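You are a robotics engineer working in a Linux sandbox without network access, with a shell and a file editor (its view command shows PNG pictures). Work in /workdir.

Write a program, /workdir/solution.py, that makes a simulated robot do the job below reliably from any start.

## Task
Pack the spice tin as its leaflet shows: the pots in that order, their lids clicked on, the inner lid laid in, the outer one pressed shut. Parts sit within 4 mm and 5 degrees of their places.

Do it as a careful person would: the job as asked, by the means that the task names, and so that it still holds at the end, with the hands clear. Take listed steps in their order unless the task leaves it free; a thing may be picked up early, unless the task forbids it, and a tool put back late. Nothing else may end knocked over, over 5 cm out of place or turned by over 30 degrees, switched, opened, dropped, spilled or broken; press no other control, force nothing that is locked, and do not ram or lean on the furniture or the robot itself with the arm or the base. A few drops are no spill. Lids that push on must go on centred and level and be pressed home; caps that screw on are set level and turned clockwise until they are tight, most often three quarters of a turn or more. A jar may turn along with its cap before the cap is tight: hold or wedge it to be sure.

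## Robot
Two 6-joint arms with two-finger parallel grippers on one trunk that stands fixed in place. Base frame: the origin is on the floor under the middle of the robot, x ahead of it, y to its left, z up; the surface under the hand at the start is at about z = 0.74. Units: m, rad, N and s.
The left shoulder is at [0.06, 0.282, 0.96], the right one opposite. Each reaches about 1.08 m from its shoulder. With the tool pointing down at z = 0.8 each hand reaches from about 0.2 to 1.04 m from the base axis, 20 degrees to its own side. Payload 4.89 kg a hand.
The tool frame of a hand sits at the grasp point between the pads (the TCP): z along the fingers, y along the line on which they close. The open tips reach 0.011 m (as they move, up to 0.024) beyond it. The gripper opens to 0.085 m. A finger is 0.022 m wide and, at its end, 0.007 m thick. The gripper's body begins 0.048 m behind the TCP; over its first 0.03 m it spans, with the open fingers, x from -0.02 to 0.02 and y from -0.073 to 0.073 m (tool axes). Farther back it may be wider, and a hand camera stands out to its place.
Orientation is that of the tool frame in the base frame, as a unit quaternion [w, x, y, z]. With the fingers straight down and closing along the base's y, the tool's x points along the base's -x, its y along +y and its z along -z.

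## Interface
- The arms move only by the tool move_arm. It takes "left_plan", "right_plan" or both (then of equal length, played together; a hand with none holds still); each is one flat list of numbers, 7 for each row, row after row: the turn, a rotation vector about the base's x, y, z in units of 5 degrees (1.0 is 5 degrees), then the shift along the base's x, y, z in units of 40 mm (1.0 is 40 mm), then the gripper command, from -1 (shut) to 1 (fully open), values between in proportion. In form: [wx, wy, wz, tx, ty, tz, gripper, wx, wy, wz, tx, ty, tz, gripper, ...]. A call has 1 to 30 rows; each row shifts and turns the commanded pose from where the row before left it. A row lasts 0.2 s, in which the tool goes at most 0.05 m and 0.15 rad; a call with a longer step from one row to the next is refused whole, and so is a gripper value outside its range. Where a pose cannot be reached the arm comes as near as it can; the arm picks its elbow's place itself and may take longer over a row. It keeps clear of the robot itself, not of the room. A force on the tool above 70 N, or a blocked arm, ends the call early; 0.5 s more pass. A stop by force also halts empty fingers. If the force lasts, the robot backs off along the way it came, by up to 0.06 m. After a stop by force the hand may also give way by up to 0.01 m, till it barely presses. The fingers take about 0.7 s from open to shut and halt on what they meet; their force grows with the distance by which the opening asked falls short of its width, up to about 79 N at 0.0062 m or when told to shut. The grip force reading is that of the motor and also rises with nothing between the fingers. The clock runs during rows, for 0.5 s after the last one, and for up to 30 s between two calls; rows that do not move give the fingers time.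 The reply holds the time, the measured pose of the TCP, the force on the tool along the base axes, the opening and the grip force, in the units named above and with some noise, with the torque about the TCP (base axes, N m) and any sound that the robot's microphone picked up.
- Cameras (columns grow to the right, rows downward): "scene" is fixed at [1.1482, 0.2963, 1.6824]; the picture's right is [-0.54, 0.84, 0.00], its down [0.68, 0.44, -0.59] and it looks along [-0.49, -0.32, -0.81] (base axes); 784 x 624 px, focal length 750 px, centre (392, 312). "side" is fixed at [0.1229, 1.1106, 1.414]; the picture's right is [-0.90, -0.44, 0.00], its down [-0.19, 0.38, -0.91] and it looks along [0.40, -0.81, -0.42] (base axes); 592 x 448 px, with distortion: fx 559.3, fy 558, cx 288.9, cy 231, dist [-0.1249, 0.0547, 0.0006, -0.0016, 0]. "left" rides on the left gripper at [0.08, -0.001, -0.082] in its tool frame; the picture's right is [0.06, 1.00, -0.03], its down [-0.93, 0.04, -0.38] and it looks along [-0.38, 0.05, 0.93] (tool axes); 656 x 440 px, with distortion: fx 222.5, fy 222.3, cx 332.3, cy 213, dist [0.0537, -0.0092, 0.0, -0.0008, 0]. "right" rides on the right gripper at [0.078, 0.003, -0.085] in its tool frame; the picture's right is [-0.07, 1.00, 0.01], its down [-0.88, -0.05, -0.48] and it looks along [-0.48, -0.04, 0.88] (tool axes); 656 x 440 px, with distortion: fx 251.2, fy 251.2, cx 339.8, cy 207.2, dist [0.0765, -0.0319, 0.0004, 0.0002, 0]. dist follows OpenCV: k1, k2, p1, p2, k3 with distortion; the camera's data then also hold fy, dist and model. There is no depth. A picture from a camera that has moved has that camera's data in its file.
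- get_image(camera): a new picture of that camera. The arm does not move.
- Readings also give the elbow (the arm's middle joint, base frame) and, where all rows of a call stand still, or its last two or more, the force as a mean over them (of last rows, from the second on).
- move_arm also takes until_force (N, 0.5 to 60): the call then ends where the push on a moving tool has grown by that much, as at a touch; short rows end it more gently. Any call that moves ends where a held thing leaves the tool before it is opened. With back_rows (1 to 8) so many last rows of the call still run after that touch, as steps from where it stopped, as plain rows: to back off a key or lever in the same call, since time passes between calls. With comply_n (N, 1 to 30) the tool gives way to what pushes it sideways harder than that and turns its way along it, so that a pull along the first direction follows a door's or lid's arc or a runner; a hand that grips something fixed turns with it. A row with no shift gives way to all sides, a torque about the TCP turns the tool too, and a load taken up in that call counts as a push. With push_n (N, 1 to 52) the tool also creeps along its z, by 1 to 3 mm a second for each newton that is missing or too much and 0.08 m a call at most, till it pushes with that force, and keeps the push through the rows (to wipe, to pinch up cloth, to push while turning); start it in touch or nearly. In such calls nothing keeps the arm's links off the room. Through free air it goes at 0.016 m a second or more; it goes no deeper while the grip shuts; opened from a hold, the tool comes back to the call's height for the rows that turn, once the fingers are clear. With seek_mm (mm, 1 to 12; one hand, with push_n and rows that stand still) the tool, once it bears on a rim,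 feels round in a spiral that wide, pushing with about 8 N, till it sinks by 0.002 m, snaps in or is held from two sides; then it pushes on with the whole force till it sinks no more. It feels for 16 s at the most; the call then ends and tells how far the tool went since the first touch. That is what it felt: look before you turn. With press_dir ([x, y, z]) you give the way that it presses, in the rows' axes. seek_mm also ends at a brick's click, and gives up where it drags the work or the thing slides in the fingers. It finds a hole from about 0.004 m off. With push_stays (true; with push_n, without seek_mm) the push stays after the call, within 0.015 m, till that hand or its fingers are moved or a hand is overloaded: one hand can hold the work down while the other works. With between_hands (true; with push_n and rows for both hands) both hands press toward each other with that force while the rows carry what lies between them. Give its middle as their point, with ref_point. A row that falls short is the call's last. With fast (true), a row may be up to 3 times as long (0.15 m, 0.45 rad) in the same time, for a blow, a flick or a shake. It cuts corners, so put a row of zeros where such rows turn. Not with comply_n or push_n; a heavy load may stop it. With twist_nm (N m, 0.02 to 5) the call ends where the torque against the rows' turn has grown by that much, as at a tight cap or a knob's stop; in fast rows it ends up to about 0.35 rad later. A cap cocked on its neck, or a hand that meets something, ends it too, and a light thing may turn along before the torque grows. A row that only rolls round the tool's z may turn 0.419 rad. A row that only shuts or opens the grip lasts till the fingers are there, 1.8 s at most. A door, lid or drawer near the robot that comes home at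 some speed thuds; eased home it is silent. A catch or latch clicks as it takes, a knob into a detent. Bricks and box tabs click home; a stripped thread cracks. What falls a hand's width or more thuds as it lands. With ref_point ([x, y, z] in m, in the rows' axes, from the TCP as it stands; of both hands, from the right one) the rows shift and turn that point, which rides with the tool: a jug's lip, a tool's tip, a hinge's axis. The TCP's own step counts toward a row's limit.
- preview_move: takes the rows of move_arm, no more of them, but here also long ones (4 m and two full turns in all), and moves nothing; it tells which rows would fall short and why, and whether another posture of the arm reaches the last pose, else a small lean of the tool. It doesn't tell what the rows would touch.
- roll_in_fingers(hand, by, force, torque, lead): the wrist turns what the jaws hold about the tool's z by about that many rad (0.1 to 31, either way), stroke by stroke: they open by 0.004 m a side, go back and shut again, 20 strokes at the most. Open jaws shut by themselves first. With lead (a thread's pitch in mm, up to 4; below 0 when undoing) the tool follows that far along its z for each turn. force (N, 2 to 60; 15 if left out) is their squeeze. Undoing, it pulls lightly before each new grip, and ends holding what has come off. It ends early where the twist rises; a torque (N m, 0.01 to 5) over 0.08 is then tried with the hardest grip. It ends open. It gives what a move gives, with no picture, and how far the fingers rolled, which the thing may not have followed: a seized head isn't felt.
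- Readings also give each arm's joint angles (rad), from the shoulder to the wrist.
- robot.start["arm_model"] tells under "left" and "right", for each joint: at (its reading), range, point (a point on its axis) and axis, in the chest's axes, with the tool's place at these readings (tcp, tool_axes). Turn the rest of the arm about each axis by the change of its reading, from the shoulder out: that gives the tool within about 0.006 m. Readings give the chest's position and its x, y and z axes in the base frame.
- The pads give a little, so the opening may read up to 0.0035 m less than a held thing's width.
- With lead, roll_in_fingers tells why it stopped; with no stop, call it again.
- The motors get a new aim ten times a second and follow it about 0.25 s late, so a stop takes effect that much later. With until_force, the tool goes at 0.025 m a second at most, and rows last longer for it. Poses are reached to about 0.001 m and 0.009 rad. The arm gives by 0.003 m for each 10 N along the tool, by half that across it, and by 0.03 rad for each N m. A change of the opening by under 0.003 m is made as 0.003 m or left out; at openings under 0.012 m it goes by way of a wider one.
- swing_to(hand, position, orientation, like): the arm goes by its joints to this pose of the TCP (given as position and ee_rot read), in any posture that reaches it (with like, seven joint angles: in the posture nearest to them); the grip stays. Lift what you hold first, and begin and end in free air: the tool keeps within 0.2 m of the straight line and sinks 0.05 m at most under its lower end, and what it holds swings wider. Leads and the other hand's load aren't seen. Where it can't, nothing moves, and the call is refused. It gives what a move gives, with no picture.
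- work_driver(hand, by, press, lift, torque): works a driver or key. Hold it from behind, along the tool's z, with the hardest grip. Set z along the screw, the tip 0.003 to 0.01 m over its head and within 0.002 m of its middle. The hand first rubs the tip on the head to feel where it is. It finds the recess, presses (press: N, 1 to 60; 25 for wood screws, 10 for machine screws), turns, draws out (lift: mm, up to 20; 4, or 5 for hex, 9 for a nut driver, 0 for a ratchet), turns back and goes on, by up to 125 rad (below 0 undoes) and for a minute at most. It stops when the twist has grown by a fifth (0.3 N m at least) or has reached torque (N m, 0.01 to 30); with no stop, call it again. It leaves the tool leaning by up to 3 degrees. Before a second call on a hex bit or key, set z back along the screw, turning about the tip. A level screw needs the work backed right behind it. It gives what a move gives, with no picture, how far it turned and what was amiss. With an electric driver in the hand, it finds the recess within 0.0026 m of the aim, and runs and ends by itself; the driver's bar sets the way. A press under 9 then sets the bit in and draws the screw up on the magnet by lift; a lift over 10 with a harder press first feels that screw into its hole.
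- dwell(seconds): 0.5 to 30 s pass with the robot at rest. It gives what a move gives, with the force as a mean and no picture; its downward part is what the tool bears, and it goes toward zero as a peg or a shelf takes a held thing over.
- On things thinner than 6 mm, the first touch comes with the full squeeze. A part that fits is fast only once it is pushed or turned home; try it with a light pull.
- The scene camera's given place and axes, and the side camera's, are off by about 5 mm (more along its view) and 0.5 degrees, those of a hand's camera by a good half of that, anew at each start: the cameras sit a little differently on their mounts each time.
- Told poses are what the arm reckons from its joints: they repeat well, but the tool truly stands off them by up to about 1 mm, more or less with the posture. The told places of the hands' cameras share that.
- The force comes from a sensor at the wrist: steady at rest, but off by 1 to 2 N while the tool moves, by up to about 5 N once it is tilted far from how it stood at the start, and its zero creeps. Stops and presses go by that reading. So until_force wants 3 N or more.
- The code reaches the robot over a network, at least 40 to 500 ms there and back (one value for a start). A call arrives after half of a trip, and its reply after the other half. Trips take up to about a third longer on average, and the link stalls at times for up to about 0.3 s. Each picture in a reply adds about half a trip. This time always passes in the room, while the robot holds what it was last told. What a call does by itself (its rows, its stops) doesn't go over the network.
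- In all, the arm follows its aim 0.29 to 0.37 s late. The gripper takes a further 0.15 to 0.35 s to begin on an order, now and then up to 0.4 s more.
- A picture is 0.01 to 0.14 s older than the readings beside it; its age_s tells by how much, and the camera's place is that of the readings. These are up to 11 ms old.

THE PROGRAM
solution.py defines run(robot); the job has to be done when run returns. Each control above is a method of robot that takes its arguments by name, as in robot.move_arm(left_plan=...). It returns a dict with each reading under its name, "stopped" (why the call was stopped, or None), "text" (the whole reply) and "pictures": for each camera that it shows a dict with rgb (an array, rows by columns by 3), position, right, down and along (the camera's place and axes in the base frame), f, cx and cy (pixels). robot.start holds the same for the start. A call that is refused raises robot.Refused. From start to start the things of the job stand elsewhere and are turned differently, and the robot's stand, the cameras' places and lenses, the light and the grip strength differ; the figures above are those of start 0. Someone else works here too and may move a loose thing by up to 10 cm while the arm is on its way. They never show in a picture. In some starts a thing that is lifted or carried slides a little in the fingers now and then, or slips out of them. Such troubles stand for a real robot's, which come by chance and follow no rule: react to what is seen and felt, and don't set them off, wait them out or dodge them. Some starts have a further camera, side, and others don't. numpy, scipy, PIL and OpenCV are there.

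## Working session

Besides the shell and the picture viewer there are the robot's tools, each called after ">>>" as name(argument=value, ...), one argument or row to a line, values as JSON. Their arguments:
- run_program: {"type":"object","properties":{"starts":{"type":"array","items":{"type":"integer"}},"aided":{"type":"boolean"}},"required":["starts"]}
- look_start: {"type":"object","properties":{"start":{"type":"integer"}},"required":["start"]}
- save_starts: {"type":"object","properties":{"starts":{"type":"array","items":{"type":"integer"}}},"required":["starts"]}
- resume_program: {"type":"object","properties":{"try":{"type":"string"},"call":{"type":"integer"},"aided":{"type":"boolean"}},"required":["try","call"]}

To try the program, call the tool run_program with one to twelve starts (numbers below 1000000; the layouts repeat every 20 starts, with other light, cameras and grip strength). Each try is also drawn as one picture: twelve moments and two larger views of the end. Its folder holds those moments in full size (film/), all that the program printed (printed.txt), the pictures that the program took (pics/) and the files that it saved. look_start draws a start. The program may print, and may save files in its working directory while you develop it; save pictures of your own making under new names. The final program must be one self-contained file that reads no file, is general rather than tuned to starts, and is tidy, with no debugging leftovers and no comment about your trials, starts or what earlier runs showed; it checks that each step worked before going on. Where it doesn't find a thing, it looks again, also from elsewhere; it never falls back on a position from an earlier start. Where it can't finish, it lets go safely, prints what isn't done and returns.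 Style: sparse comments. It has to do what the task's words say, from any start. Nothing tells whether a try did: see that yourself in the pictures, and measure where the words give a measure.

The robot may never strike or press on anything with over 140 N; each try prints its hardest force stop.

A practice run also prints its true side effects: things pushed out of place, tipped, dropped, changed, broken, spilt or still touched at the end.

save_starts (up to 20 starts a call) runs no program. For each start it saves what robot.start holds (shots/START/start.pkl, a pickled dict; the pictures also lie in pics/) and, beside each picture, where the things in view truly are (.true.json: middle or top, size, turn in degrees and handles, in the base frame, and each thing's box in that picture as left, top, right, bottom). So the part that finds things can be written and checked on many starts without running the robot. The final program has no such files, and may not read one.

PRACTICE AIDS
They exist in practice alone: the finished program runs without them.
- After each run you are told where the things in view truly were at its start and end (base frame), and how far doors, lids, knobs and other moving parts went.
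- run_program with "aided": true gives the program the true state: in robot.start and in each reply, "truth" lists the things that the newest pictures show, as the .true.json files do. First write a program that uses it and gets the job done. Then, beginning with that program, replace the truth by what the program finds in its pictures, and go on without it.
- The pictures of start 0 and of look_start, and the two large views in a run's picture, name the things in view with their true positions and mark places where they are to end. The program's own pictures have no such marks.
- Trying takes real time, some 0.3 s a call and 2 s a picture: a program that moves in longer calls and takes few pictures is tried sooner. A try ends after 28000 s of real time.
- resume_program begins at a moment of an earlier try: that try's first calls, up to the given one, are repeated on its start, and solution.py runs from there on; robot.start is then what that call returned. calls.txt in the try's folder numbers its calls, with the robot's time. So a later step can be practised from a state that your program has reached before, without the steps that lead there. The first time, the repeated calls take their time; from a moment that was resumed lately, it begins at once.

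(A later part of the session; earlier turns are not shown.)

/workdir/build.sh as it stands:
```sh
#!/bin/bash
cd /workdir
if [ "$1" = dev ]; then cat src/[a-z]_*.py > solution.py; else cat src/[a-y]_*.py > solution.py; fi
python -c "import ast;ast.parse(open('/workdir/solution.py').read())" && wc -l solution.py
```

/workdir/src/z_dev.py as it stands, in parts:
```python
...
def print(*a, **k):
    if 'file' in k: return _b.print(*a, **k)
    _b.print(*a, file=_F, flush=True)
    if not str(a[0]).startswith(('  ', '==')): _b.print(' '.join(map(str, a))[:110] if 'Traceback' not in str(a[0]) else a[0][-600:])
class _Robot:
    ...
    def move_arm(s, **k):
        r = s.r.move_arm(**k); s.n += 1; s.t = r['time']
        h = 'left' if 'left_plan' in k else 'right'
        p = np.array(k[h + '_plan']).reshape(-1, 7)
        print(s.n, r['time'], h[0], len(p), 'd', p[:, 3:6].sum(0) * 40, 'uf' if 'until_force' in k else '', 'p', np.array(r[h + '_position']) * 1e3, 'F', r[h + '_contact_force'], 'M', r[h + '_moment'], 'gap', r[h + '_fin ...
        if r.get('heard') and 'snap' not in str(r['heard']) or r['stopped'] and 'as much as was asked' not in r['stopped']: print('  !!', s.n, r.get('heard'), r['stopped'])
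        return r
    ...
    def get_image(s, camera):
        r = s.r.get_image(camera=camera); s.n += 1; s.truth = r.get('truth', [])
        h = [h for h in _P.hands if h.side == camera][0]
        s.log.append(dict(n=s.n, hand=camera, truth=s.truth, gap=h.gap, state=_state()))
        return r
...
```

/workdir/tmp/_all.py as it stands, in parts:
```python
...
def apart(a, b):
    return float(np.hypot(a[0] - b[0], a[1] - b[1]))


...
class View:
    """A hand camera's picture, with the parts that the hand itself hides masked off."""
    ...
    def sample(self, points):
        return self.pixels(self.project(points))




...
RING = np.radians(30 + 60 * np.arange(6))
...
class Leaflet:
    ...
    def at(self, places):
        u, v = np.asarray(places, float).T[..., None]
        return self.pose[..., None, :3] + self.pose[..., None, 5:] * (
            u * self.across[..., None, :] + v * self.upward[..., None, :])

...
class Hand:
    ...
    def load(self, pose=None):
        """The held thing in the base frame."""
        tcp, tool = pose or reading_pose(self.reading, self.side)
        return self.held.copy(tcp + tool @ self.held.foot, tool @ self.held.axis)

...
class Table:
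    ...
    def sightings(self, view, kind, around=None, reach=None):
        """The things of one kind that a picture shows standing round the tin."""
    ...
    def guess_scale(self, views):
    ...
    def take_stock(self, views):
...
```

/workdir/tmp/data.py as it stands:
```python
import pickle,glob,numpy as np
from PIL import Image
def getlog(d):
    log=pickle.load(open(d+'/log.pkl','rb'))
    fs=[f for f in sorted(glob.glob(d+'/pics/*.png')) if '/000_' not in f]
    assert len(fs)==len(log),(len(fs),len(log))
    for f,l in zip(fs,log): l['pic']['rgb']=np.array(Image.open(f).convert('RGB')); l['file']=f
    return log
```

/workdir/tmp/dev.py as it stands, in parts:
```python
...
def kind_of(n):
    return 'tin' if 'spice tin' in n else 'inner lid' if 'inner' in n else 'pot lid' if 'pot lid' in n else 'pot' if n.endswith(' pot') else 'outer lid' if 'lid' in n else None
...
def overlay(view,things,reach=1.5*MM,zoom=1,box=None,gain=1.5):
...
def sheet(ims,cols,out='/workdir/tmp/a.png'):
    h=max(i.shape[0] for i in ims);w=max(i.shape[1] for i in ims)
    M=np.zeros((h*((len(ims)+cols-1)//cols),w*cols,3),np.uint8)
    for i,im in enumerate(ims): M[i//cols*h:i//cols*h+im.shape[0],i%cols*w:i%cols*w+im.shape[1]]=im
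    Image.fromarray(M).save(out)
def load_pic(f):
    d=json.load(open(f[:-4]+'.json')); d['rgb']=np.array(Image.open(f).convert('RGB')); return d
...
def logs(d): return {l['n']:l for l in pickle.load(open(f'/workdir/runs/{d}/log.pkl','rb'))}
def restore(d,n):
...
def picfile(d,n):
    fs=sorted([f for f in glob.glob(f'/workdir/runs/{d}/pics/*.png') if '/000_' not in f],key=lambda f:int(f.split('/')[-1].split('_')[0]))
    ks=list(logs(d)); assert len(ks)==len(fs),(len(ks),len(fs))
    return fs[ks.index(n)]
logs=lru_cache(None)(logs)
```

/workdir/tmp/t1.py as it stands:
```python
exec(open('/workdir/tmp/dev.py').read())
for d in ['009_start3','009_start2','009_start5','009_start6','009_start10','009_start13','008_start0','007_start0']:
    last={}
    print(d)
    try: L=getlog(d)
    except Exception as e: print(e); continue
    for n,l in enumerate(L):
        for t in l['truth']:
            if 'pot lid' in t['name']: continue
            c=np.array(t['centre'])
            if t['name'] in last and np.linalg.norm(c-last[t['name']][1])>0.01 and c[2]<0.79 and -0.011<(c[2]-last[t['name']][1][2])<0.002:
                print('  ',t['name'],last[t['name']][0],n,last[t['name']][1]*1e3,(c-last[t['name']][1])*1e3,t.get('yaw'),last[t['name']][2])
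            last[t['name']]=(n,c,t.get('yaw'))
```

```bash
cd /workdir && sed -i "s#L=getlog(d)#L=getlog('/workdir/runs/'+d)#" tmp/t1.py && python tmp/t1.py
```

```text
009_start3
   green cardamom pot 21 22 [667.  43. 767.] [-39.  35.   0.] 47.0 46.0
009_start2
009_start5
009_start6
009_start10
009_start13
008_start0
[Errno 2] No such file or directory: '/workdir/runs/008_start0/log.pkl'
007_start0
[Errno 2] No such file or directory: '/workdir/runs/007_start0/log.pkl'
```

```bash
cd /workdir && cat > solution.py <<'E'
def run(robot):
    def show(tag):
        r = robot.get_image(camera="left")
        print(tag, r["left_position"], r["left_finger_gap"], [(t["name"], t["centre"], t["tilt"]) for t in r["truth"] if "white" in t["name"]])
    show("before")
    robot.move_arm(left_plan=[0,0,0,0,0,0,0.037/0.0425-1]*4)
    show("after")
E
sed -n 172,180p runs/011_start0/calls.txt | cut -c1-200
```

```text
172 324.7 s get_image
173 326.3 s move_arm
174 327.9 s move_arm
175 329.6 s move_arm
176 330.8 s move_arm
177 333.0 s move_arm
178 335.2 s move_arm
179 337.3 s move_arm
180 337.6 s get_image
```

>>> resume_program(
  try="011_start0",
  call=176,
  aided=true,
)

```text
start 0: the program crashed; ended at 331 s after 1 calls; force stops 0; side effects: the hand isn't clear of spice base; picture: runs/012_start0/film.png
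truly, at the start (base frame, m): round steel spice tin middle [0.737, 0.034, 0.783], turned 80.0 degrees; orange lentil pot middle [0.58, 0.061, 0.766], turned 93.0 degrees; red chilli pot middle [0.589, -0.101, 0.766], turned 93.0 degrees; brown cumin pot middle [0.729, -0.122, 0.766], turned 93.0 degrees; green cardamom pot middle [0.546, -0.046, 0.766], turned -140.0 degrees; black mustard pot middle [0.562, 0.144, 0.766], turned 76.0 degrees; yellow turmeric pot middle [0.809, 0.166, 0.766], turned -51.0 degrees; white salt pot middle [0.723, 0.195, 0.766], turned 137.0 degrees; clear inner lid middle [0.725, 0.325, 0.757], turned -1.0 degrees; clear pot lid middle [0.806, -0.118, 0.759], turned 1.0 degrees; clear pot lid middle [0.555, 0.238, 0.759], turned 150.0 degrees; clear pot lid middle [0.607, -0.187, 0.759], turned 18.0 degrees; clear pot lid middle [0.553, 0.301, 0.759], turned -48.0 degrees; clear pot lid middle [0.578, -0.273, 0.759], turned 1.0 degrees; clear pot lid middle [0.544, 0.363, 0.759], turned -101.0 degrees; clear pot lid middle [0.611, -0.355, 0.759], turned -169.0 degrees
truly, at the end (base frame, m): round steel spice tin middle [0.737, 0.034, 0.783], turned 80.0 degrees; orange lentil pot middle [0.763, 0.081, 0.77], turned -175.0 degrees; red chilli pot middle [0.791, 0.035, 0.77], turned 107.0 degrees; brown cumin pot middle [0.765, -0.012, 0.77], turned 3.0 degrees; green cardamom pot middle [0.713, -0.013, 0.77], turned 132.0 degrees; black mustard pot middle [0.685, 0.032, 0.77], turned -87.0 degrees; yellow turmeric pot middle [0.71, 0.078, 0.77], turned 54.0 degrees; white salt pot middle [0.643, 0.191, 0.766], turned 137.0 degrees; clear inner lid middle [0.725, 0.325, 0.757], turned -1.0 degrees; clear pot lid middle [0.806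, -0.118, 0.759], turned 1.0 degrees; clear pot lid middle [0.555, 0.238, 0.759], turned 150.0 degrees; clear pot lid middle [0.607, -0.187, 0.759], turned 18.0 degrees; clear pot lid middle [0.553, 0.301, 0.759], turned -48.0 degrees; clear pot lid middle [0.578, -0.273, 0.759], turned 1.0 degrees; clear pot lid middle [0.544, 0.363, 0.759], turned -101.0 degrees; clear pot lid middle [0.611, -0.355, 0.759], turned -169.0 degrees
Traceback (most recent call last):
  File "solution.py", line 5, in run
    show("before")
    ~~~~^^^^^^^^^^
  File "solution.py", line 4, in show
    print(tag, r["left_position"], r["left_finger_gap"], [(t["name"], t["centre"], t["tilt"]) for t in r["truth"] if "white" in t["name"]])
               ~^^^^^^^^^^^^^^^^^
KeyError: 'left_position'
```

View /workdir/runs/011_start0/film.png

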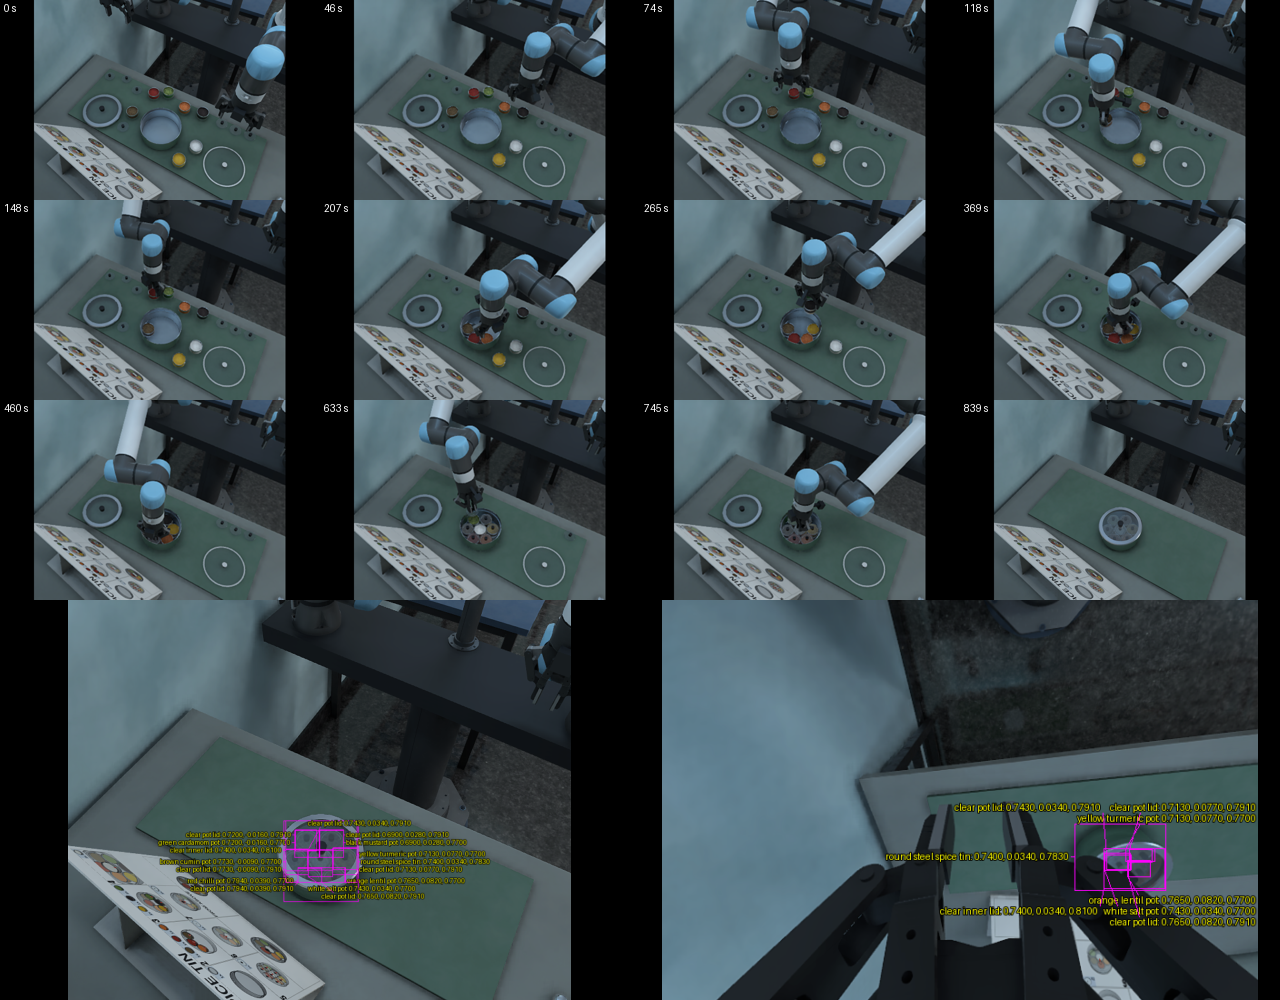

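```bash
cd /workdir && ./build.sh dev; cat > tmp/drift.py <<'E'
exec(open('/workdir/tmp/dev.py').read())
def drift(d,every=False):
    P=None; prev=None
    for n,l in logs(d).items():
        T={t['name']:t for t in l['truth']}
        tin=[t for t in l['truth'] if 'spice tin' in t['name']]
        o=l['state']['order']
        if not tin or not o or len(l['state']['packed'])<7: continue
        c=np.array(tin[0]['centre'])
        pots=[[np.array(t['centre'])-c for t in l['truth'] if t['name'].startswith(s+' ')] for s in o]
        if not all(pots): continue
        z=np.array([complex(*p[0][:2]) for p in pots])*1e3
        k=tin[0]['size'][0]/.172
        a=np.angle(np.sum(z[:6]*np.exp(-1j*RING)))
        e=np.append((z[:6]*np.exp(-1j*(RING+a))-53*k),z[6])
        s='tin %s yaw %s ring %.1f | '%(c[:2]*1e3,tin[0]['yaw'],np.degrees(a)+90)+' '.join('%4.1f,%4.1f'%(x.real,x.imag) for x in e)
        if s!=prev and every: print(n,len(l['state']['fitted']),s)
        prev=s
    if not every: print(d,prev)
if __name__=='__main__':
    for d in sys.argv[2:]: drift(d,sys.argv[1]=='1')
E
python tmp/drift.py 1 011_start0 011_start5; python tmp/drift.py 0 011_start2 011_start3 011_start8
```

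```text
1280 solution.py
205 0 tin [737.  34.] yaw 80.0 ring 1.7 |  0.9,-0.3  1.0,-0.6  0.7,-0.6 -1.4,-0.1 -1.0, 0.5 -0.2, 1.2  1.0, 0.0
231 1 tin [737.  34.] yaw 81.0 ring 2.0 |  1.9, 1.1  1.0,-0.9  0.7,-0.9 -1.4,-0.4 -1.0, 0.2 -0.2, 0.9  2.0, 0.0
257 2 tin [738.  34.] yaw 81.0 ring 2.2 |  0.5, 0.6  1.0,-0.0  0.2,-0.2 -0.0,-0.2  0.0, 0.0  0.2,-0.2  1.0, 0.0
282 3 tin [738.  34.] yaw 80.0 ring -0.5 |  1.6,-1.0  1.0,-3.5  1.0,-3.0 -0.9, 2.7 -0.0, 2.5  0.2, 2.3  1.0, 0.0
306 4 tin [738.  34.] yaw 80.0 ring 0.0 |  1.6,-1.5  1.0,-4.0  1.0,-3.5 -2.6, 3.2  1.0, 4.0  0.2, 1.8  2.0,-1.0
330 5 tin [738.  34.] yaw 80.0 ring 2.5 |  1.4,-0.2  1.9,-3.4  0.8,-5.8 -2.5, 1.1 -0.7, 4.7  1.5, 3.6  2.0,-1.0
393 6 tin [738.  34.] yaw 80.0 ring 4.9 |  1.7, 3.3  2.2, 0.3  1.9,-4.0 -3.4,-4.1 -3.8, 0.8 -0.6, 3.6  3.0,-1.0
418 7 tin [739.  34.] yaw 80.0 ring 5.1 |  1.2, 2.3  2.2, 0.1  1.5,-3.4 -2.9,-3.5 -3.7, 1.6  0.8, 2.9  3.0, 0.0
191 0 tin [681. -30.] yaw 102.0 ring 1.0 |  2.0, 0.4  1.7,-0.2  0.5,-0.1  0.6, 0.1  0.7,-0.1  0.5,-0.1  1.0, 1.0
217 1 tin [681. -30.] yaw 102.0 ring 1.2 |  1.1, 0.8  1.7,-0.3  0.5,-0.3  0.6,-0.1 -0.3,-0.3 -0.9, 0.1  1.0, 1.0
241 2 tin [682. -30.] yaw 102.0 ring 1.0 |  0.6, 0.2  1.7,-1.1 -0.0, 0.8  0.6, 0.2  0.7,-0.1  0.5,-0.0  0.0, 1.0
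265 3 tin [682. -30.] yaw 102.0 ring 1.1 |  1.4,-0.5  1.7,-1.2  0.4, 2.1  0.6, 0.0  0.7,-0.2  0.5,-0.2  1.0, 1.0
275 3 tin [682. -30.] yaw 102.0 ring 1.0 |  1.4,-0.4  1.7,-1.1  0.8, 1.3  0.6, 0.2  0.7,-0.1  0.5,-0.0  1.0, 1.0
291 4 tin [682. -30.] yaw 101.0 ring 0.5 |  1.4, 0.2  2.7,-0.5  1.8, 0.1 -2.7,-0.9  0.7, 0.5  0.5, 0.5  1.0, 0.0
314 5 tin [682. -30.] yaw 101.0 ring 1.1 |  2.0, 0.4  2.7,-1.2  1.8,-0.6 -2.7,-1.5  0.7, 1.8  0.8, 1.2  2.0, 0.0
337 6 tin [683. -30.] yaw 101.0 ring 0.7 |  1.4,-0.0  1.7,-0.8  1.8,-0.1 -2.2,-0.2  1.7, 2.2  0.1,-1.1  1.0, 0.0
361 7 tin [683. -30.] yaw 101.0 ring 0.6 |  1.4, 0.0  1.7,-0.7  1.8,-0.0 -1.3,-0.7  1.7, 2.3  0.1,-1.0  3.0,-2.0
011_start2 tin [ 698. -140.] yaw 89.0 ring 1.0 |  0.8,-0.2  1.1, 0.1  0.7, 0.6 -0.1, 0.3 -0.9,-0.9 -0.2, 0.1  1.0, 0.0
011_start3 tin [725. -83.] yaw 86.0 ring -0.1 |  2.0, 1.6  1.5, 1.1  1.5,-0.5  0.8,-2.4 -0.5,-1.9 -2.3, 2.0  3.0, 0.0
011_start8 tin [848. -82.] yaw 102.0 ring -0.7 |  0.1, 0.9  0.5,-0.3  1.5, 0.1 -0.4, 0.1 -1.5,-0.3  0.6,-0.4  2.0, 0.0
```

View /workdir/start0/pics/000_scene.png

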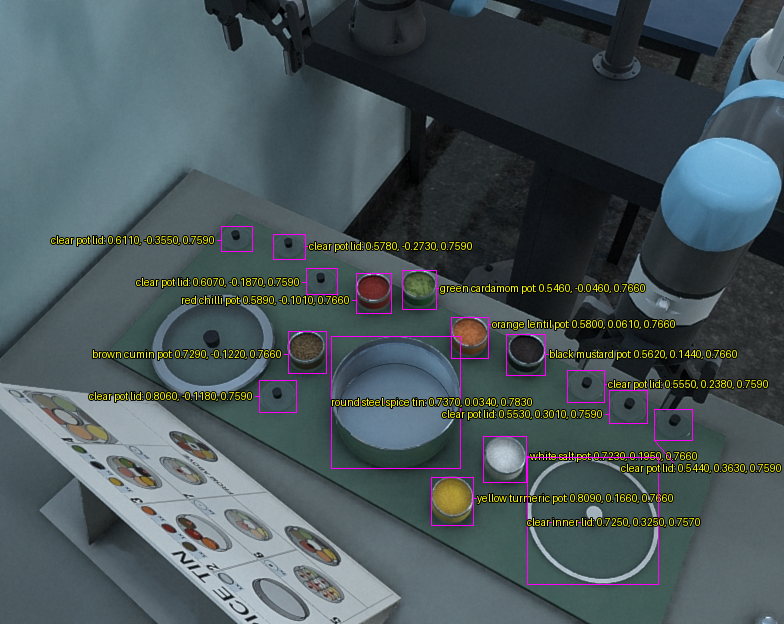

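```bash
cd /workdir && cat > tmp/t1.py <<'E'
exec(open('/workdir/tmp/dev.py').read())
for s in range(20):
    T=json.load(open(glob.glob(f'/workdir/shots/{s}/pics/*scene*.true.json')[0]))
    T=T if isinstance(T,list) else T.get('things',T)
    print(s,[(t['name'],t['centre'][:2],t['yaw']) for t in T if 'tin' in t['name'] or 'inner' in t['name']], set(t['name'] for t in T if not kind_of(t['name'])))
for d in ['011_start0','011_start2','011_start3','011_start5','011_start8']:
    l=list(logs(d).values())[-1]; print(d,np.degrees(l['state']['leaflet'][3]),l['state']['leaflet'])
ims=[]
d='011_start5'
ns=list(logs(d)); print(ns[:20])
for n in ns[14:15]:
    ims.append(np.array(Image.open(picfile(d,n)).convert('RGB')))
P,h,v,T=restore(d,ns[15]); L=P.leaflet
P,h,v,T=restore(d,ns[14])
u,w=np.meshgrid(np.linspace(-.52,.52,1040),np.linspace(.75,-.02,770))
c,_=v.sample(L.at(np.stack([u,w],-1).reshape(-1,2)).reshape(770,1040,3))
Image.fromarray(np.clip(c*1.5,0,255).astype(np.uint8)).save('/workdir/tmp/a.png')
E
python tmp/t1.py
```

```text
0 [('round steel spice tin', [0.737, 0.034], 80.0), ('clear inner lid', [0.725, 0.325], -1.0)] set()
1 [('round steel spice tin', [0.753, -0.006], 92.0), ('clear inner lid', [0.735, 0.29], -142.0)] set()
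2 [('round steel spice tin', [0.697, -0.14], 89.0), ('clear inner lid', [0.695, 0.18], 1.0)] set()
3 [('round steel spice tin', [0.724, -0.083], 86.0), ('clear inner lid', [0.727, 0.197], 147.0)] set()
4 [('round steel spice tin', [0.735, 0.07], 91.0), ('clear inner lid', [0.75, 0.374], -113.0)] set()
5 [('round steel spice tin', [0.681, -0.03], 102.0), ('clear inner lid', [0.702, 0.252], 100.0)] set()
6 [('round steel spice tin', [0.771, -0.034], 91.0), ('clear inner lid', [0.775, 0.275], 18.0)] set()
7 [('round steel spice tin', [0.696, -0.123], 69.0), ('clear inner lid', [0.741, 0.195], 115.0)] set()
8 [('round steel spice tin', [0.848, -0.082], 102.0), ('clear inner lid', [0.881, 0.26], 9.0)] set()
9 [('round steel spice tin', [0.677, 0.048], 110.0), ('clear inner lid', [0.664, 0.338], -54.0)] set()
10 [('round steel spice tin', [0.857, 0.074], 88.0), ('clear inner lid', [0.823, 0.383], 116.0)] set()
11 [('round steel spice tin', [0.776, 0.015], 79.0), ('clear inner lid', [0.797, 0.296], -8.0)] set()
12 [('round steel spice tin', [0.658, -0.059], 78.0), ('clear inner lid', [0.663, 0.263], 144.0)] set()
13 [('round steel spice tin', [0.824, -0.018], 102.0), ('clear inner lid', [0.798, 0.285], -75.0)] set()
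14 [('round steel spice tin', [0.628, -0.096], -111.0), ('clear inner lid', [0.712, 0.211], -2.0)] set()
15 [('round steel spice tin', [0.768, -0.093], 85.0), ('clear inner lid', [0.834, 0.201], -131.0)] set()
16 [('round steel spice tin', [0.813, -0.04], 89.0), ('clear inner lid', [0.826, 0.307], 179.0)] set()
17 [('round steel spice tin', [0.669, 0.025], 102.0), ('clear inner lid', [0.687, 0.319], 131.0)] set()
18 [('round steel spice tin', [0.747, 0.086], 113.0), ('clear inner lid', [0.747, 0.388], -131.0)] set()
19 [('round steel spice tin', [0.755, -0.046], 108.0), ('clear inner lid', [0.744, 0.287], 178.0)] set()
011_start0 -5.0765978743421805 [ 0.92 -0.04  0.75 -0.09  1.04  0.43]
011_start2 13.689729030952657 [ 0.9  -0.24  0.76  0.24  1.05  0.39]
011_start3 -6.044337797257973 [ 0.87 -0.17  0.75 -0.11  1.05  0.41]
011_start5 3.045691738147253 [ 0.89 -0.21  0.74  0.05  1.05  0.41]
011_start8 -0.1414148070614852 [ 1.   -0.21  0.75 -0.    1.05  0.43]
[3, 5, 7, 10, 12, 14, 16, 18, 20, 22, 29, 31, 33, 35, 41, 43, 45, 53, 62, 64]
```

View /workdir/tmp/a.png

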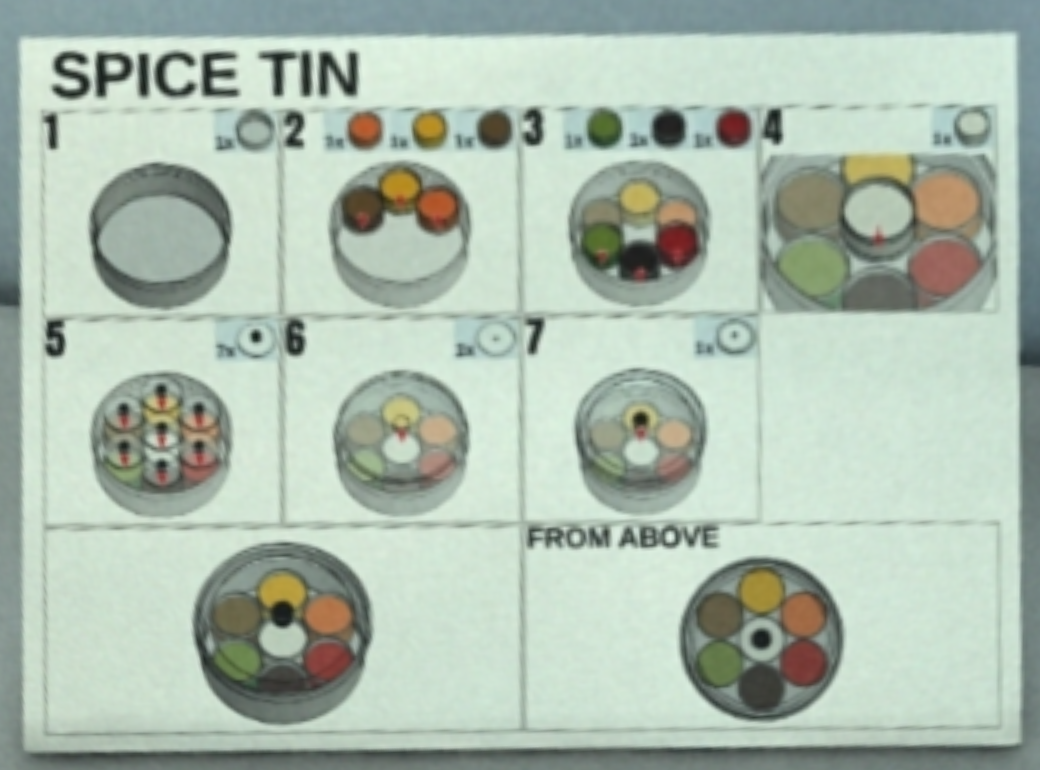

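```bash
cd /workdir && awk '($1>=219 && $1<=229)||($1>=268 && $1<=280)||($1>=294 && $1<=303)||($1>=341 && $1<=345)||($1>=380 && $1<=390)' runs/011_start0/moves.txt | cut -c1-170
```

```text
219 402.2 r 3 d [-2.5  7.6  0.1]  p [765.1 -11.6 870.5] F [-0.1, -1.8, -0.5] M [0.25, -0.03, -0.01] gap 0.0133 79.1  
220 403.9 r 4 d [ -0.   -0.1 -41. ]  p [764.8 -11.9 829.3] F [0.6, -0.9, -0.7] M [0.13, 0.08, 0.0] gap 0.0133 78.8  
221 405.1 r 2 d [0. 0. 0.]  p [764.8 -11.9 829.3] F [0.6, -0.9, -0.8] M [0.12, 0.08, 0.01] gap 0.0133 78.6  
222 407.6 r 10 d [  0.   0. -20.] uf p [764.8 -11.8 816.4] F [0.6, 0.0, 0.7] M [0.01, 0.08, -0.01] gap 0.0133 78.8  stopped in row 9 (right hand): the force on the tool c
223 409.2 r 4 d [ 0.  0. -5.]  p [765.3 -11.5 816.1] F [-0.4, -0.7, 9.3] M [0.02, 0.14, -0.01] gap 0.0133 79.2  
224 411.0 r 5 d [-0.2 -0.1 -5. ]  p [765.3 -11.6 815.8] F [-1.0, -0.4, 18.4] M [-0.04, 0.23, -0.01] gap 0.0133 79.0  
225 412.8 r 5 d [-0.3 -0.1 -5. ]  p [765.5 -11.2 815.5] F [-0.3, -1.6, 27.0] M [-0.05, 0.22, -0.01] gap 0.0133 78.9  
226 414.6 r 5 d [-0.1 -0.3 -5. ]  p [766.1 -11.  814.9] F [-2.5, -1.1, 34.4] M [-0.06, 0.39, 0.01] gap 0.0133 79.1 snap 
227 416.5 r 5 d [ 1.9  1.2 18.5]  p [766.5 -10.9 815.3] F [0.2, -0.4, 2.9] M [0.03, 0.06, 0.0] gap 0.0133 78.9  
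228 418.3 r 4 d [0. 0. 0.]  p [766.1 -10.8 814. ] F [-0.1, -0.1, 0.4] M [0.02, -0.01, -0.01] gap 0.0185 0.1  
229 419.9 r 4 d [ 0.  0. 20.]  p [766.3 -11.  834.2] F [0.3, 0.0, -1.1] M [0.0, 0.04, -0.02] gap 0.0185 0.0  
268 489.4 l 3 d [-28.3  -7.3   0.1]  p [763.   80.8 871. ] F [0.8, -1.0, 0.3] M [0.12, 0.11, -0.01] gap 0.0129 79.2  
269 491.0 l 4 d [ -0.   -0.1 -41.1]  p [763.4  80.9 830. ] F [0.8, -0.8, -0.4] M [0.1, 0.1, -0.01] gap 0.0129 78.6  
270 492.2 l 2 d [-0.1 -0.1 -0.1]  p [763.4  80.8 830.2] F [0.8, -0.7, -0.4] M [0.08, 0.1, -0.01] gap 0.0129 78.7  
271 495.0 l 11 d [ -0.1  -0.1 -20.2] uf p [763.2  80.6 815.2] F [1.0, 0.1, 0.9] M [-0.02, 0.13, 0.0] gap 0.0129 78.6  stopped in row 10 (left hand): the force on the tool
272 496.6 l 4 d [ 0.  0. -5.]  p [763.7  80.2 814.9] F [-0.3, 0.2, 9.4] M [-0.06, 0.08, -0.02] gap 0.0129 78.4  
273 498.5 l 5 d [-0.2  0.  -5. ]  p [763.9  80.1 814.8] F [0.1, 0.4, 18.6] M [-0.03, 0.17, -0.01] gap 0.0129 78.5  
274 500.1 l 4 d [-0.1  0.  -5. ]  p [764.1  80.  814.7] F [-2.5, 1.9, 28.2] M [-0.04, 0.23, 0.0] gap 0.0129 78.0  
275 501.9 l 5 d [-0.6  0.3 -5. ]  p [764.5  80.3 814.4] F [-2.5, 0.5, 36.6] M [0.0, 0.32, 0.01] gap 0.0129 78.8  
276 503.7 l 5 d [-0.6  0.1 -5. ]  p [764.9  80.1 814.1] F [-1.6, 0.1, 44.1] M [0.04, 0.24, -0.01] gap 0.0129 78.6  
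277 505.5 l 5 d [-0.4  0.  -5. ]  p [765.3  80.1 813.2] F [-1.7, 1.7, 53.6] M [0.14, 0.48, -0.02] gap 0.0129 79.0 snap 
278 507.8 l 7 d [ 4.1 -0.9 28. ]  p [765.8  79.5 813.9] F [0.3, -0.2, 3.1] M [0.03, 0.02, -0.01] gap 0.0129 79.0  
279 509.6 l 4 d [0. 0. 0.]  p [765.9  79.4 813.9] F [0.3, -0.9, 2.9] M [0.08, 0.02, -0.03] gap 0.0185 0.0  
280 511.2 l 4 d [ 0.  0. 20.]  p [765.7  79.6 832.7] F [0.5, -0.6, 0.0] M [0.06, 0.05, -0.02] gap 0.0185 0.1  
294 536.1 l 4 d [ -0.2   0.1 -41.1]  p [710.3  77.3 829.1] F [0.5, -0.9, 0.1] M [0.12, 0.07, -0.02] gap 0.0129 78.9  
295 537.4 l 2 d [-0.1  0.   0.1]  p [710.3  77.3 829.2] F [0.5, -0.9, -0.1] M [0.12, 0.07, -0.01] gap 0.0129 78.8  
296 540.0 l 10 d [ -0.1   0.  -20. ] uf p [710.2  77.2 815.3] F [0.3, -1.4, 1.0] M [0.18, 0.07, -0.01] gap 0.0129 78.8  stopped in row 10 (left hand): the force on the to
297 541.7 l 4 d [ 0.  0. -5.]  p [710.6  77.1 815. ] F [0.0, -1.8, 9.7] M [0.13, 0.11, -0.01] gap 0.0129 78.2  
298 543.3 l 4 d [-0.  -0.1 -5. ]  p [710.8  77.1 814.4] F [-0.7, -0.6, 19.3] M [0.19, 0.15, 0.0] gap 0.0129 78.4  
299 545.1 l 5 d [-0.2  0.1 -5. ]  p [711.3  76.8 814.1] F [-2.0, 0.1, 26.6] M [0.25, 0.14, 0.0] gap 0.0129 79.1  
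300 546.9 l 5 d [-0.4  0.3 -5. ]  p [711.7  76.7 813.5] F [-2.8, 0.0, 37.0] M [0.12, 0.34, -0.01] gap 0.0129 78.6 snap 
301 548.8 l 5 d [ 2.1 -0.8 18.2]  p [711.6  77.  813.9] F [0.2, -1.2, 2.6] M [0.1, 0.04, 0.0] gap 0.0129 78.6  
302 550.6 l 4 d [0. 0. 0.]  p [711.6  76.9 813.8] F [0.6, -0.8, 3.4] M [0.07, 0.12, -0.01] gap 0.0185 0.5  
303 552.2 l 4 d [ 0.  0. 20.]  p [711.5  77.  833.3] F [0.6, -1.1, -1.3] M [0.12, 0.08, -0.01] gap 0.0185 0.0  
341 627.6 r 2 d [ 8.1  5.5 -2.5]  p [713.5 -19.3 870. ] F [1.3, -0.1, -1.0] M [0.03, 0.17, 0.06] gap 0.0133 78.8  
342 629.2 r 4 d [  0.1  -0.1 -41. ]  p [713.4 -19.4 832.5] F [1.5, -0.8, 7.4] M [-0.02, 0.23, 0.09] gap 0.0133 78.8  
343 630.4 r 2 d [ 0.8 -0.3 -3.6]  p [713.8 -19.5 832.5] F [-2.6, 1.0, 14.4] M [-0.25, 0.29, -0.01] gap 0.0133 78.9  
344 631.6 r 12 d [  0.4  -0.2 -23.6] uf p [713.9 -19.4 832.2] F [1.0, -0.1, 0.3] M [0.01, 0.16, 0.05] gap 0.0133 79.2  stopped in row 2 (right hand): the force on the too
345 633.1 r 3 d [-3.6 -7.5 37.7]  p [711.2 -26.9 870.2] F [0.6, -0.6, -1.0] M [0.11, 0.07, 0.04] gap 0.0133 78.7  
380 692.2 r 4 d [  0.1   0.  -41. ]  p [715.4 -15.8 829.2] F [0.7, -0.9, -0.7] M [0.13, 0.09, 0.01] gap 0.0129 78.8  
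381 693.4 r 2 d [ 0.1 -0.1  0.1]  p [715.5 -15.8 829.3] F [0.5, -0.9, -0.8] M [0.13, 0.06, 0.01] gap 0.0129 79.1  
382 696.0 r 10 d [  0.1  -0.1 -19.9] uf p [715.9 -15.7 814.9] F [0.1, -1.4, 0.5] M [0.19, 0.01, -0.01] gap 0.0129 78.8  stopped in row 10 (right hand): the force on the t
383 697.6 r 4 d [ 0.  0. -5.]  p [716.4 -15.5 814.6] F [-0.5, -1.5, 9.4] M [0.1, 0.04, -0.01] gap 0.0129 79.2  
384 699.3 r 4 d [-0.1 -0.  -5. ]  p [716.6 -15.5 814.4] F [-1.0, -1.8, 18.8] M [0.11, 0.12, 0.0] gap 0.0129 79.0  
385 701.1 r 5 d [-0.2 -0.1 -5. ]  p [716.8 -15.5 814.2] F [-1.2, -1.5, 26.8] M [0.08, 0.17, -0.01] gap 0.0129 78.9  
386 702.9 r 5 d [-0.2 -0.  -5. ]  p [717.4 -14.8 813.8] F [-2.5, -3.7, 36.1] M [0.09, 0.14, -0.01] gap 0.0129 78.3  
387 704.7 r 5 d [-0.4 -0.4 -5. ]  p [717.4 -14.9 812.8] F [-3.3, -1.9, 46.9] M [-0.08, 0.28, 0.0] gap 0.0129 78.6 snap 
388 706.7 r 6 d [ 2.4  1.3 22.9]  p [717.7 -15.  813.3] F [-0.1, -0.9, 3.1] M [0.06, 0.0, 0.01] gap 0.0129 78.9  
389 708.8 r 4 d [0. 0. 0.]  p [717.4 -14.4 813.1] F [0.3, -0.2, 2.6] M [0.02, 0.02, 0.0] gap 0.0185 0.1  
390 710.4 r 4 d [ 0.  0. 20.]  p [717.1 -14.6 832.3] F [0.3, -0.8, -1.1] M [0.09, 0.02, -0.01] gap 0.0185 0.1  
```

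```bash
cd /workdir && cat > solution.py <<'E'
import numpy as np
from scipy.spatial.transform import Rotation
np.set_printoptions(precision=1, suppress=True, linewidth=220)
def run(robot):
    R=lambda r: Rotation.from_quat(np.roll(r['left_ee_rot'],-1))
    r0=robot.start
    def show(r):
        T=robot.get_image(camera="left")["truth"]
        print(np.array(r['left_position'])*1e3,(R(r)*R(r0).inv()).as_rotvec(degrees=True),r['left_contact_force'],r.get('heard') or '', *[t['name'][:3]+str(np.array(t['centre'][:2])*1e3)+str(t['tilt']) for t in T if t['name'][:3] in('ora','red','bro','rou') or 'pot lid' in t['name'] and abs(t['centre'][1]-.08)<.02])
    show(r0)
    for d,n in [((0,0,-5),2),((-.2,0,-5),3),((-.1,0,-5),2),((-.6,.3,-5),3),((-.6,.1,-5),3),((-.4,0,-5),3),((4.1/3,-.3,28/3),2),((4.1/3,-.3,28/3),2),((4.1/3,-.3,28/3),2)]:
        show(robot.move_arm(left_plan=[0,0,0,*(np.array(d)/40/n),-1]*n+[0,0,0,0,0,0,-1]*2))
    show(robot.move_arm(left_plan=[0,0,0,0,0,0,0.0182/0.0425-1]*4))
    show(robot.move_arm(left_plan=[0,0,0,0,0,.125,0.0182/0.0425-1]*4))
E
```

```text
(no output)
```

>>> resume_program(
  try="011_start0",
  call=271,
  aided=true,
)

```text
start 0: the program ran to its end; ended at 518 s after 23 calls; force stops 0; side effects: the hand isn't clear of spice lid1; picture: runs/013_start0/film.png
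truly, at the start (base frame, m): round steel spice tin middle [0.737, 0.034, 0.783], turned 80.0 degrees; orange lentil pot middle [0.58, 0.061, 0.766], turned 93.0 degrees; red chilli pot middle [0.589, -0.101, 0.766], turned 93.0 degrees; brown cumin pot middle [0.729, -0.122, 0.766], turned 93.0 degrees; green cardamom pot middle [0.546, -0.046, 0.766], turned -140.0 degrees; black mustard pot middle [0.562, 0.144, 0.766], turned 76.0 degrees; yellow turmeric pot middle [0.809, 0.166, 0.766], turned -51.0 degrees; white salt pot middle [0.723, 0.195, 0.766], turned 137.0 degrees; clear inner lid middle [0.725, 0.325, 0.757], turned -1.0 degrees; clear pot lid middle [0.806, -0.118, 0.759], turned 1.0 degrees; clear pot lid middle [0.555, 0.238, 0.759], turned 150.0 degrees; clear pot lid middle [0.607, -0.187, 0.759], turned 18.0 degrees; clear pot lid middle [0.553, 0.301, 0.759], turned -48.0 degrees; clear pot lid middle [0.578, -0.273, 0.759], turned 1.0 degrees; clear pot lid middle [0.544, 0.363, 0.759], turned -101.0 degrees; clear pot lid middle [0.611, -0.355, 0.759], turned -169.0 degrees
truly, at the end (base frame, m): round steel spice tin middle [0.738, 0.034, 0.783], turned 80.0 degrees; orange lentil pot middle [0.766, 0.081, 0.77], turned -175.0 degrees; red chilli pot middle [0.792, 0.036, 0.77], turned 107.0 degrees; brown cumin pot middle [0.767, -0.012, 0.77], turned 3.0 degrees; green cardamom pot middle [0.714, -0.013, 0.77], turned 132.0 degrees; black mustard pot middle [0.685, 0.032, 0.77], turned -87.0 degrees; yellow turmeric pot middle [0.71, 0.079, 0.77], turned 54.0 degrees; white salt pot middle [0.739, 0.034, 0.77], turned 137.0 degrees; clear inner lid middle [0.725, 0.325, 0.757], turned -1.0 degrees; clear pot lid middle [0.767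, -0.012, 0.791], turned -73.0 degrees; clear pot lid middle [0.766, 0.081, 0.791], turned -164.0 degrees; clear pot lid middle [0.792, 0.036, 0.791], turned 20.0 degrees; clear pot lid middle [0.553, 0.301, 0.759], turned -48.0 degrees; clear pot lid middle [0.578, -0.273, 0.759], turned 1.0 degrees; clear pot lid middle [0.544, 0.363, 0.759], turned -101.0 degrees; clear pot lid middle [0.611, -0.355, 0.759], turned -169.0 degrees
[763.6  80.9 816.6] [0. 0. 0.] [1.5, -0.7, 1.7]  rou[738.  34.]0 ora[764.  82.]0 red[792.  36.]0 bro[767. -11.]0 cle[764.  82.]0
[763.8  80.5 816.4] [-0.1 -0.2  0. ] [0.3, -0.2, 10.3]  rou[738.  34.]0 ora[764.  81.]0 red[792.  36.]0 bro[767. -11.]0 cle[764.  81.]0
[763.7  80.4 816.1] [-0.1 -0.4 -0.1] [1.6, -0.5, 19.4]  rou[738.  34.]0 ora[764.  81.]0 red[792.  36.]0 bro[767. -11.]0 cle[764.  81.]0
[764.1  80.1 816. ] [-0.1 -0.4 -0.1] [-0.5, 0.5, 28.8]  rou[738.  34.]0 ora[764.  81.]0 red[792.  36.]0 bro[767. -11.]0 cle[765.  81.]0
[764.6  80.  815.9] [-0.2 -0.6  0. ] [-1.2, -0.6, 38.0]  rou[738.  34.]0 ora[765.  81.]0 red[792.  36.]0 bro[767. -11.]0 cle[765.  81.]0
[765.   79.8 815.7] [-0.3 -1.  -0.1] [-0.6, -0.1, 44.9]  rou[738.  34.]0 ora[766.  81.]0 red[792.  36.]0 bro[767. -12.]0 cle[766.  81.]1
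[765.1  79.8 814.8] [-0.1 -0.8 -0.1] [-1.1, 0.9, 53.6] snap rou[738.  34.]0 ora[766.  81.]0 red[792.  36.]0 bro[767. -12.]0 cle[766.  81.]0
[765.4  79.7 814.9] [-0.4 -0.9  0. ] [0.7, -1.5, 35.1]  rou[738.  34.]0 ora[766.  81.]0 red[792.  36.]0 bro[767. -12.]0 cle[766.  81.]0
[765.5  79.9 815. ] [-0.1 -0.6 -0.1] [1.4, -1.9, 18.7]  rou[738.  34.]0 ora[766.  81.]0 red[792.  36.]0 bro[767. -12.]0 cle[766.  81.]0
[765.3  80.2 815.2] [-0.2 -0.2  0. ] [1.0, -2.4, 3.0]  rou[738.  34.]0 ora[766.  81.]0 red[792.  36.]0 bro[767. -12.]0 cle[766.  81.]0
[764.9  80.3 814.3] [-0.2 -0.2  0. ] [1.2, -0.7, 0.5]  rou[738.  34.]0 ora[766.  81.]0 red[792.  36.]0 bro[767. -12.]0 cle[766.  81.]0
[765.2  80.5 834.4] [-0.1 -0.3  0. ] [0.3, -1.4, -0.5]  rou[738.  34.]0 ora[766.  81.]0 red[792.  36.]0 bro[767. -12.]0 cle[766.  81.]0
```

```bash
cd /workdir && cat > tmp/t1.py <<'E'
exec(open('/workdir/tmp/dev.py').read())
d='011_start0'
for n,l in logs(d).items():
    if n>200:
        o=l['state']['order']; 
        print(n,l['hand'][0],*[s[:3]+''.join('%d,%d/%d'%(*np.round(np.array(t['centre'][:2])*1e3),t['yaw']) for t in l['truth'] if t['name'].startswith(s+' ')) for s in o+['round']])
E
python tmp/t1.py; sed -n 276,282p runs/011_start0/calls.txt
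```

```text
205 l bro765,-12/3 red791,35/107 ora763,81/-176 yel710,78/54 bla685,32/-87 gre713,-13/132 whi738,34/137 rou737,34/80
208 r bro765,-12/3 red791,35/107 ora763,81/-176 yel710,78/54 bla685,32/-87 gre713,-13/132 whi738,34/137 rou737,34/80
210 r bro765,-12/3 red791,35/107 ora763,81/-176 yel710,78/54 bla685,32/-87 gre713,-13/132 whi738,34/137 rou737,34/80
218 r bro765,-12/3 red791,35/107 ora763,81/-176 yel710,78/54 bla685,32/-87 gre713,-13/132 whi738,34/137 rou737,34/80
231 r bro767,-12/3 red791,35/107 ora763,81/-176 yel710,78/54 bla685,32/-87 gre713,-13/132 whi739,34/137 rou737,34/81
233 r bro767,-12/3 red791,35/107 ora763,81/-176 yel710,78/54 bla685,32/-87 gre713,-13/132 whi739,34/137 rou737,34/81
241 r bro767,-12/3 red791,35/107 ora763,81/-176 yel710,78/54 bla685,32/-87 gre713,-13/132 whi739,34/137 rou737,34/81
257 l bro767,-11/3 red792,36/107 ora763,81/-176 yel710,79/54 bla685,32/-87 gre713,-13/132 whi739,34/137 rou738,34/81
259 l bro767,-11/3 red792,36/107 ora763,81/-176 yel710,79/54 bla685,32/-87 gre713,-13/132 whi739,34/137 rou738,34/81
267 l bro767,-11/3 red792,36/107 ora763,81/-176 yel710,79/54 bla685,32/-87 gre713,-13/132 whi739,34/137 rou738,34/81
282 l bro764,-14/5 red792,30/109 ora768,79/-175 yel710,78/54 bla685,32/-87 gre713,-13/132 whi739,34/137 rou738,34/80
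284 l bro764,-14/5 red792,30/109 ora768,79/-175 yel710,78/54 bla685,32/-87 gre713,-13/132 whi739,34/137 rou738,34/80
292 l bro764,-14/5 red792,30/109 ora768,79/-175 yel710,78/54 bla685,32/-87 gre713,-13/132 whi739,34/137 rou738,34/80
306 r bro764,-14/5 red792,30/109 ora768,79/-175 yel710,76/53 bla684,30/-86 gre713,-13/132 whi740,33/137 rou738,34/80
308 r bro764,-14/5 red792,30/109 ora768,79/-175 yel710,76/53 bla684,30/-86 gre713,-13/132 whi740,33/137 rou738,34/80
316 r bro764,-14/5 red792,30/109 ora768,79/-175 yel710,76/53 bla684,30/-86 gre713,-13/132 whi740,33/137 rou738,34/80
330 r bro767,-12/7 red793,33/109 ora768,79/-175 yel710,76/53 bla686,27/-87 gre716,-16/136 whi740,33/137 rou738,34/80
332 r bro767,-12/7 red793,33/109 ora768,79/-175 yel710,76/53 bla686,27/-87 gre716,-16/136 whi740,33/137 rou738,34/80
340 r bro767,-12/7 red793,33/109 ora768,79/-175 yel710,76/53 bla686,27/-87 gre716,-16/136 whi740,33/137 rou738,34/80
346 r bro767,-12/7 red793,33/109 ora768,79/-175 yel710,76/53 bla686,27/-87 gre716,-16/136 whi740,33/137 rou738,34/80
352 r bro767,-12/7 red793,33/109 ora768,79/-175 yel710,76/53 bla686,27/-87 gre716,-16/136 whi740,33/137 rou738,34/80
358 r bro767,-12/7 red793,33/109 ora768,79/-175 yel710,76/53 bla686,27/-87 gre716,-16/136 whi740,33/137 rou738,34/80
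368 r bro767,-12/7 red793,33/109 ora768,79/-175 yel710,76/53 bla686,27/-87 gre716,-16/136 whi740,33/137 rou738,34/80
370 r bro767,-12/7 red793,33/109 ora768,79/-175 yel710,76/53 bla686,27/-87 gre716,-16/136 whi740,33/137 rou738,34/80
378 r bro767,-12/7 red793,33/109 ora768,79/-175 yel710,76/53 bla686,27/-87 gre716,-16/136 whi740,33/137 rou738,34/80
393 l bro772,-9/11 red793,39/110 ora765,82/-175 yel713,77/53 bla689,29/-87 gre719,-15/138 whi741,33/137 rou738,34/80
395 l bro772,-9/11 red793,39/110 ora765,82/-175 yel713,77/53 bla689,29/-87 gre719,-15/138 whi741,33/137 rou738,34/80
403 l bro772,-9/11 red793,39/110 ora765,82/-175 yel713,77/53 bla689,29/-87 gre719,-15/138 whi741,33/137 rou738,34/80
418 l bro772,-9/11 red794,39/112 ora765,82/-175 yel713,77/53 bla690,28/-87 gre719,-16/138 whi742,34/138 rou739,34/80
420 l bro772,-9/11 red794,39/112 ora765,82/-175 yel713,77/53 bla690,28/-87 gre719,-16/138 whi742,34/138 rou739,34/80
428 l bro772,-9/11 red794,39/112 ora765,82/-175 yel713,77/53 bla690,28/-87 gre719,-16/138 whi742,34/138 rou739,34/80
437 r bro772,-9/11 red794,39/112 ora765,82/-175 yel713,77/53 bla690,28/-87 gre719,-16/138 whi742,34/138 rou739,34/80
439 r bro772,-9/11 red794,39/112 ora765,82/-175 yel713,77/53 bla690,28/-87 gre719,-16/138 whi742,34/138 rou739,34/80
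447 r bro772,-9/11 red794,39/112 ora765,82/-175 yel713,77/53 bla690,28/-87 gre719,-16/138 whi742,34/138 rou739,34/80
276 503.7 s move_arm
277 505.5 s move_arm
278 507.8 s move_arm
279 509.6 s move_arm
280 511.2 s move_arm
281 513.8 s move_arm
282 514.1 s get_image
```

```bash
cd /workdir && ./build.sh dev; cat > tmp/t1.py <<'E'
exec(open('/workdir/tmp/dev.py').read())
for d in ['011_start10','011_start2']:
    ns=list(logs(d))[:6]
    P,_,_,_=restore(d,ns[0])
    views=[View(load_pic(picfile(d,n)),[h for h in P.hands if h.side==logs(d)[n]['hand']][0].mount,logs(d)[n]['gap']) for n in ns]
    P.guess_scale(views)
    try: P.take_stock(views)
    except Trouble as e: print(e)
    T={t['name']:t for n in ns for t in logs(d)[n]['truth'] if t['name'].endswith(' pot')}
    ims=[]
    for v in views:
        ps=P.sightings(v,'pot')
        print([(min(T,key=lambda k:apart(T[k]['centre'],p.foot))[:3],round(min(apart(t['centre'],p.foot) for t in T.values())*1e3),round(float(p.score),2)) for p in ps])
        ims.append(overlay(v,ps))
    if d=='011_start10': sheet(ims,3)
    print({k[:3]:t['centre'] for k,t in T.items()},P.leaflet.pose)
E
python tmp/t1.py
```

```text
1280 solution.py
not all the pots were found
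[('bro', 2, 0.95), ('red', 2, 0.91), ('gre', 3, 0.9), ('ora', 2, 0.79)]
[('red', 2, 0.98), ('ora', 2, 0.95), ('gre', 2, 0.9), ('bro', 2, 0.87)]
[('bro', 2, 0.98), ('ora', 2, 0.98), ('red', 2, 0.95), ('gre', 2, 0.86)]
[('red', 2, 0.92), ('gre', 3, 0.89), ('bla', 2, 0.88), ('ora', 2, 0.8), ('yel', 1, 0.66)]
[('bro', 3, 0.99), ('red', 2, 0.97), ('bla', 2, 0.94), ('gre', 3, 0.93), ('yel', 2, 0.89), ('ora', 2, 0.89)]
[('red', 2, 0.98), ('gre', 2, 0.97), ('ora', 2, 0.96), ('bro', 2, 0.95), ('bla', 2, 0.93), ('yel', 2, 0.89)]
{'bla': [0.777, 0.206, 0.775], 'red': [0.665, 0.074, 0.775], 'ora': [0.71, -0.084, 0.775], 'gre': [0.699, 0.005, 0.775], 'yel': [0.679, 0.148, 0.775], 'bro': [0.83, -0.126, 0.775], 'whi': [0.862, 0.234, 0.775]} [ 1.05 -0.19  0.75 -0.01  1.06  0.39]
not all the pots were found
[('bro', 2, 0.94), ('bla', 3, 0.94), ('ora', 3, 0.93), ('red', 4, 0.93), ('yel', 3, 0.91), ('whi', 4, 0.79)]
[('bro', 3, 0.96), ('bla', 3, 0.95), ('yel', 4, 0.93), ('red', 4, 0.93), ('ora', 3, 0.92)]
[('ora', 3, 0.95), ('red', 4, 0.95), ('bro', 4, 0.87)]
[('red', 3, 0.99), ('ora', 4, 0.98), ('bla', 3, 0.94), ('yel', 4, 0.94), ('bro', 3, 0.93)]
[('ora', 3, 0.98), ('red', 4, 0.97), ('bro', 3, 0.94), ('yel', 3, 0.85)]
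[('bro', 3, 0.97), ('red', 4, 0.92)]
{'yel': [0.524, -0.07, 0.773], 'gre': [0.466, 0.027, 0.769], 'bla': [0.501, -0.239, 0.773], 'red': [0.652, 0.024, 0.773], 'bro': [0.741, 0.03, 0.773], 'ora': [0.629, -0.281, 0.773], 'whi': [0.447, -0.147, 0.763]} [ 0.91 -0.23  0.75  0.24  1.04  0.4 ]
```

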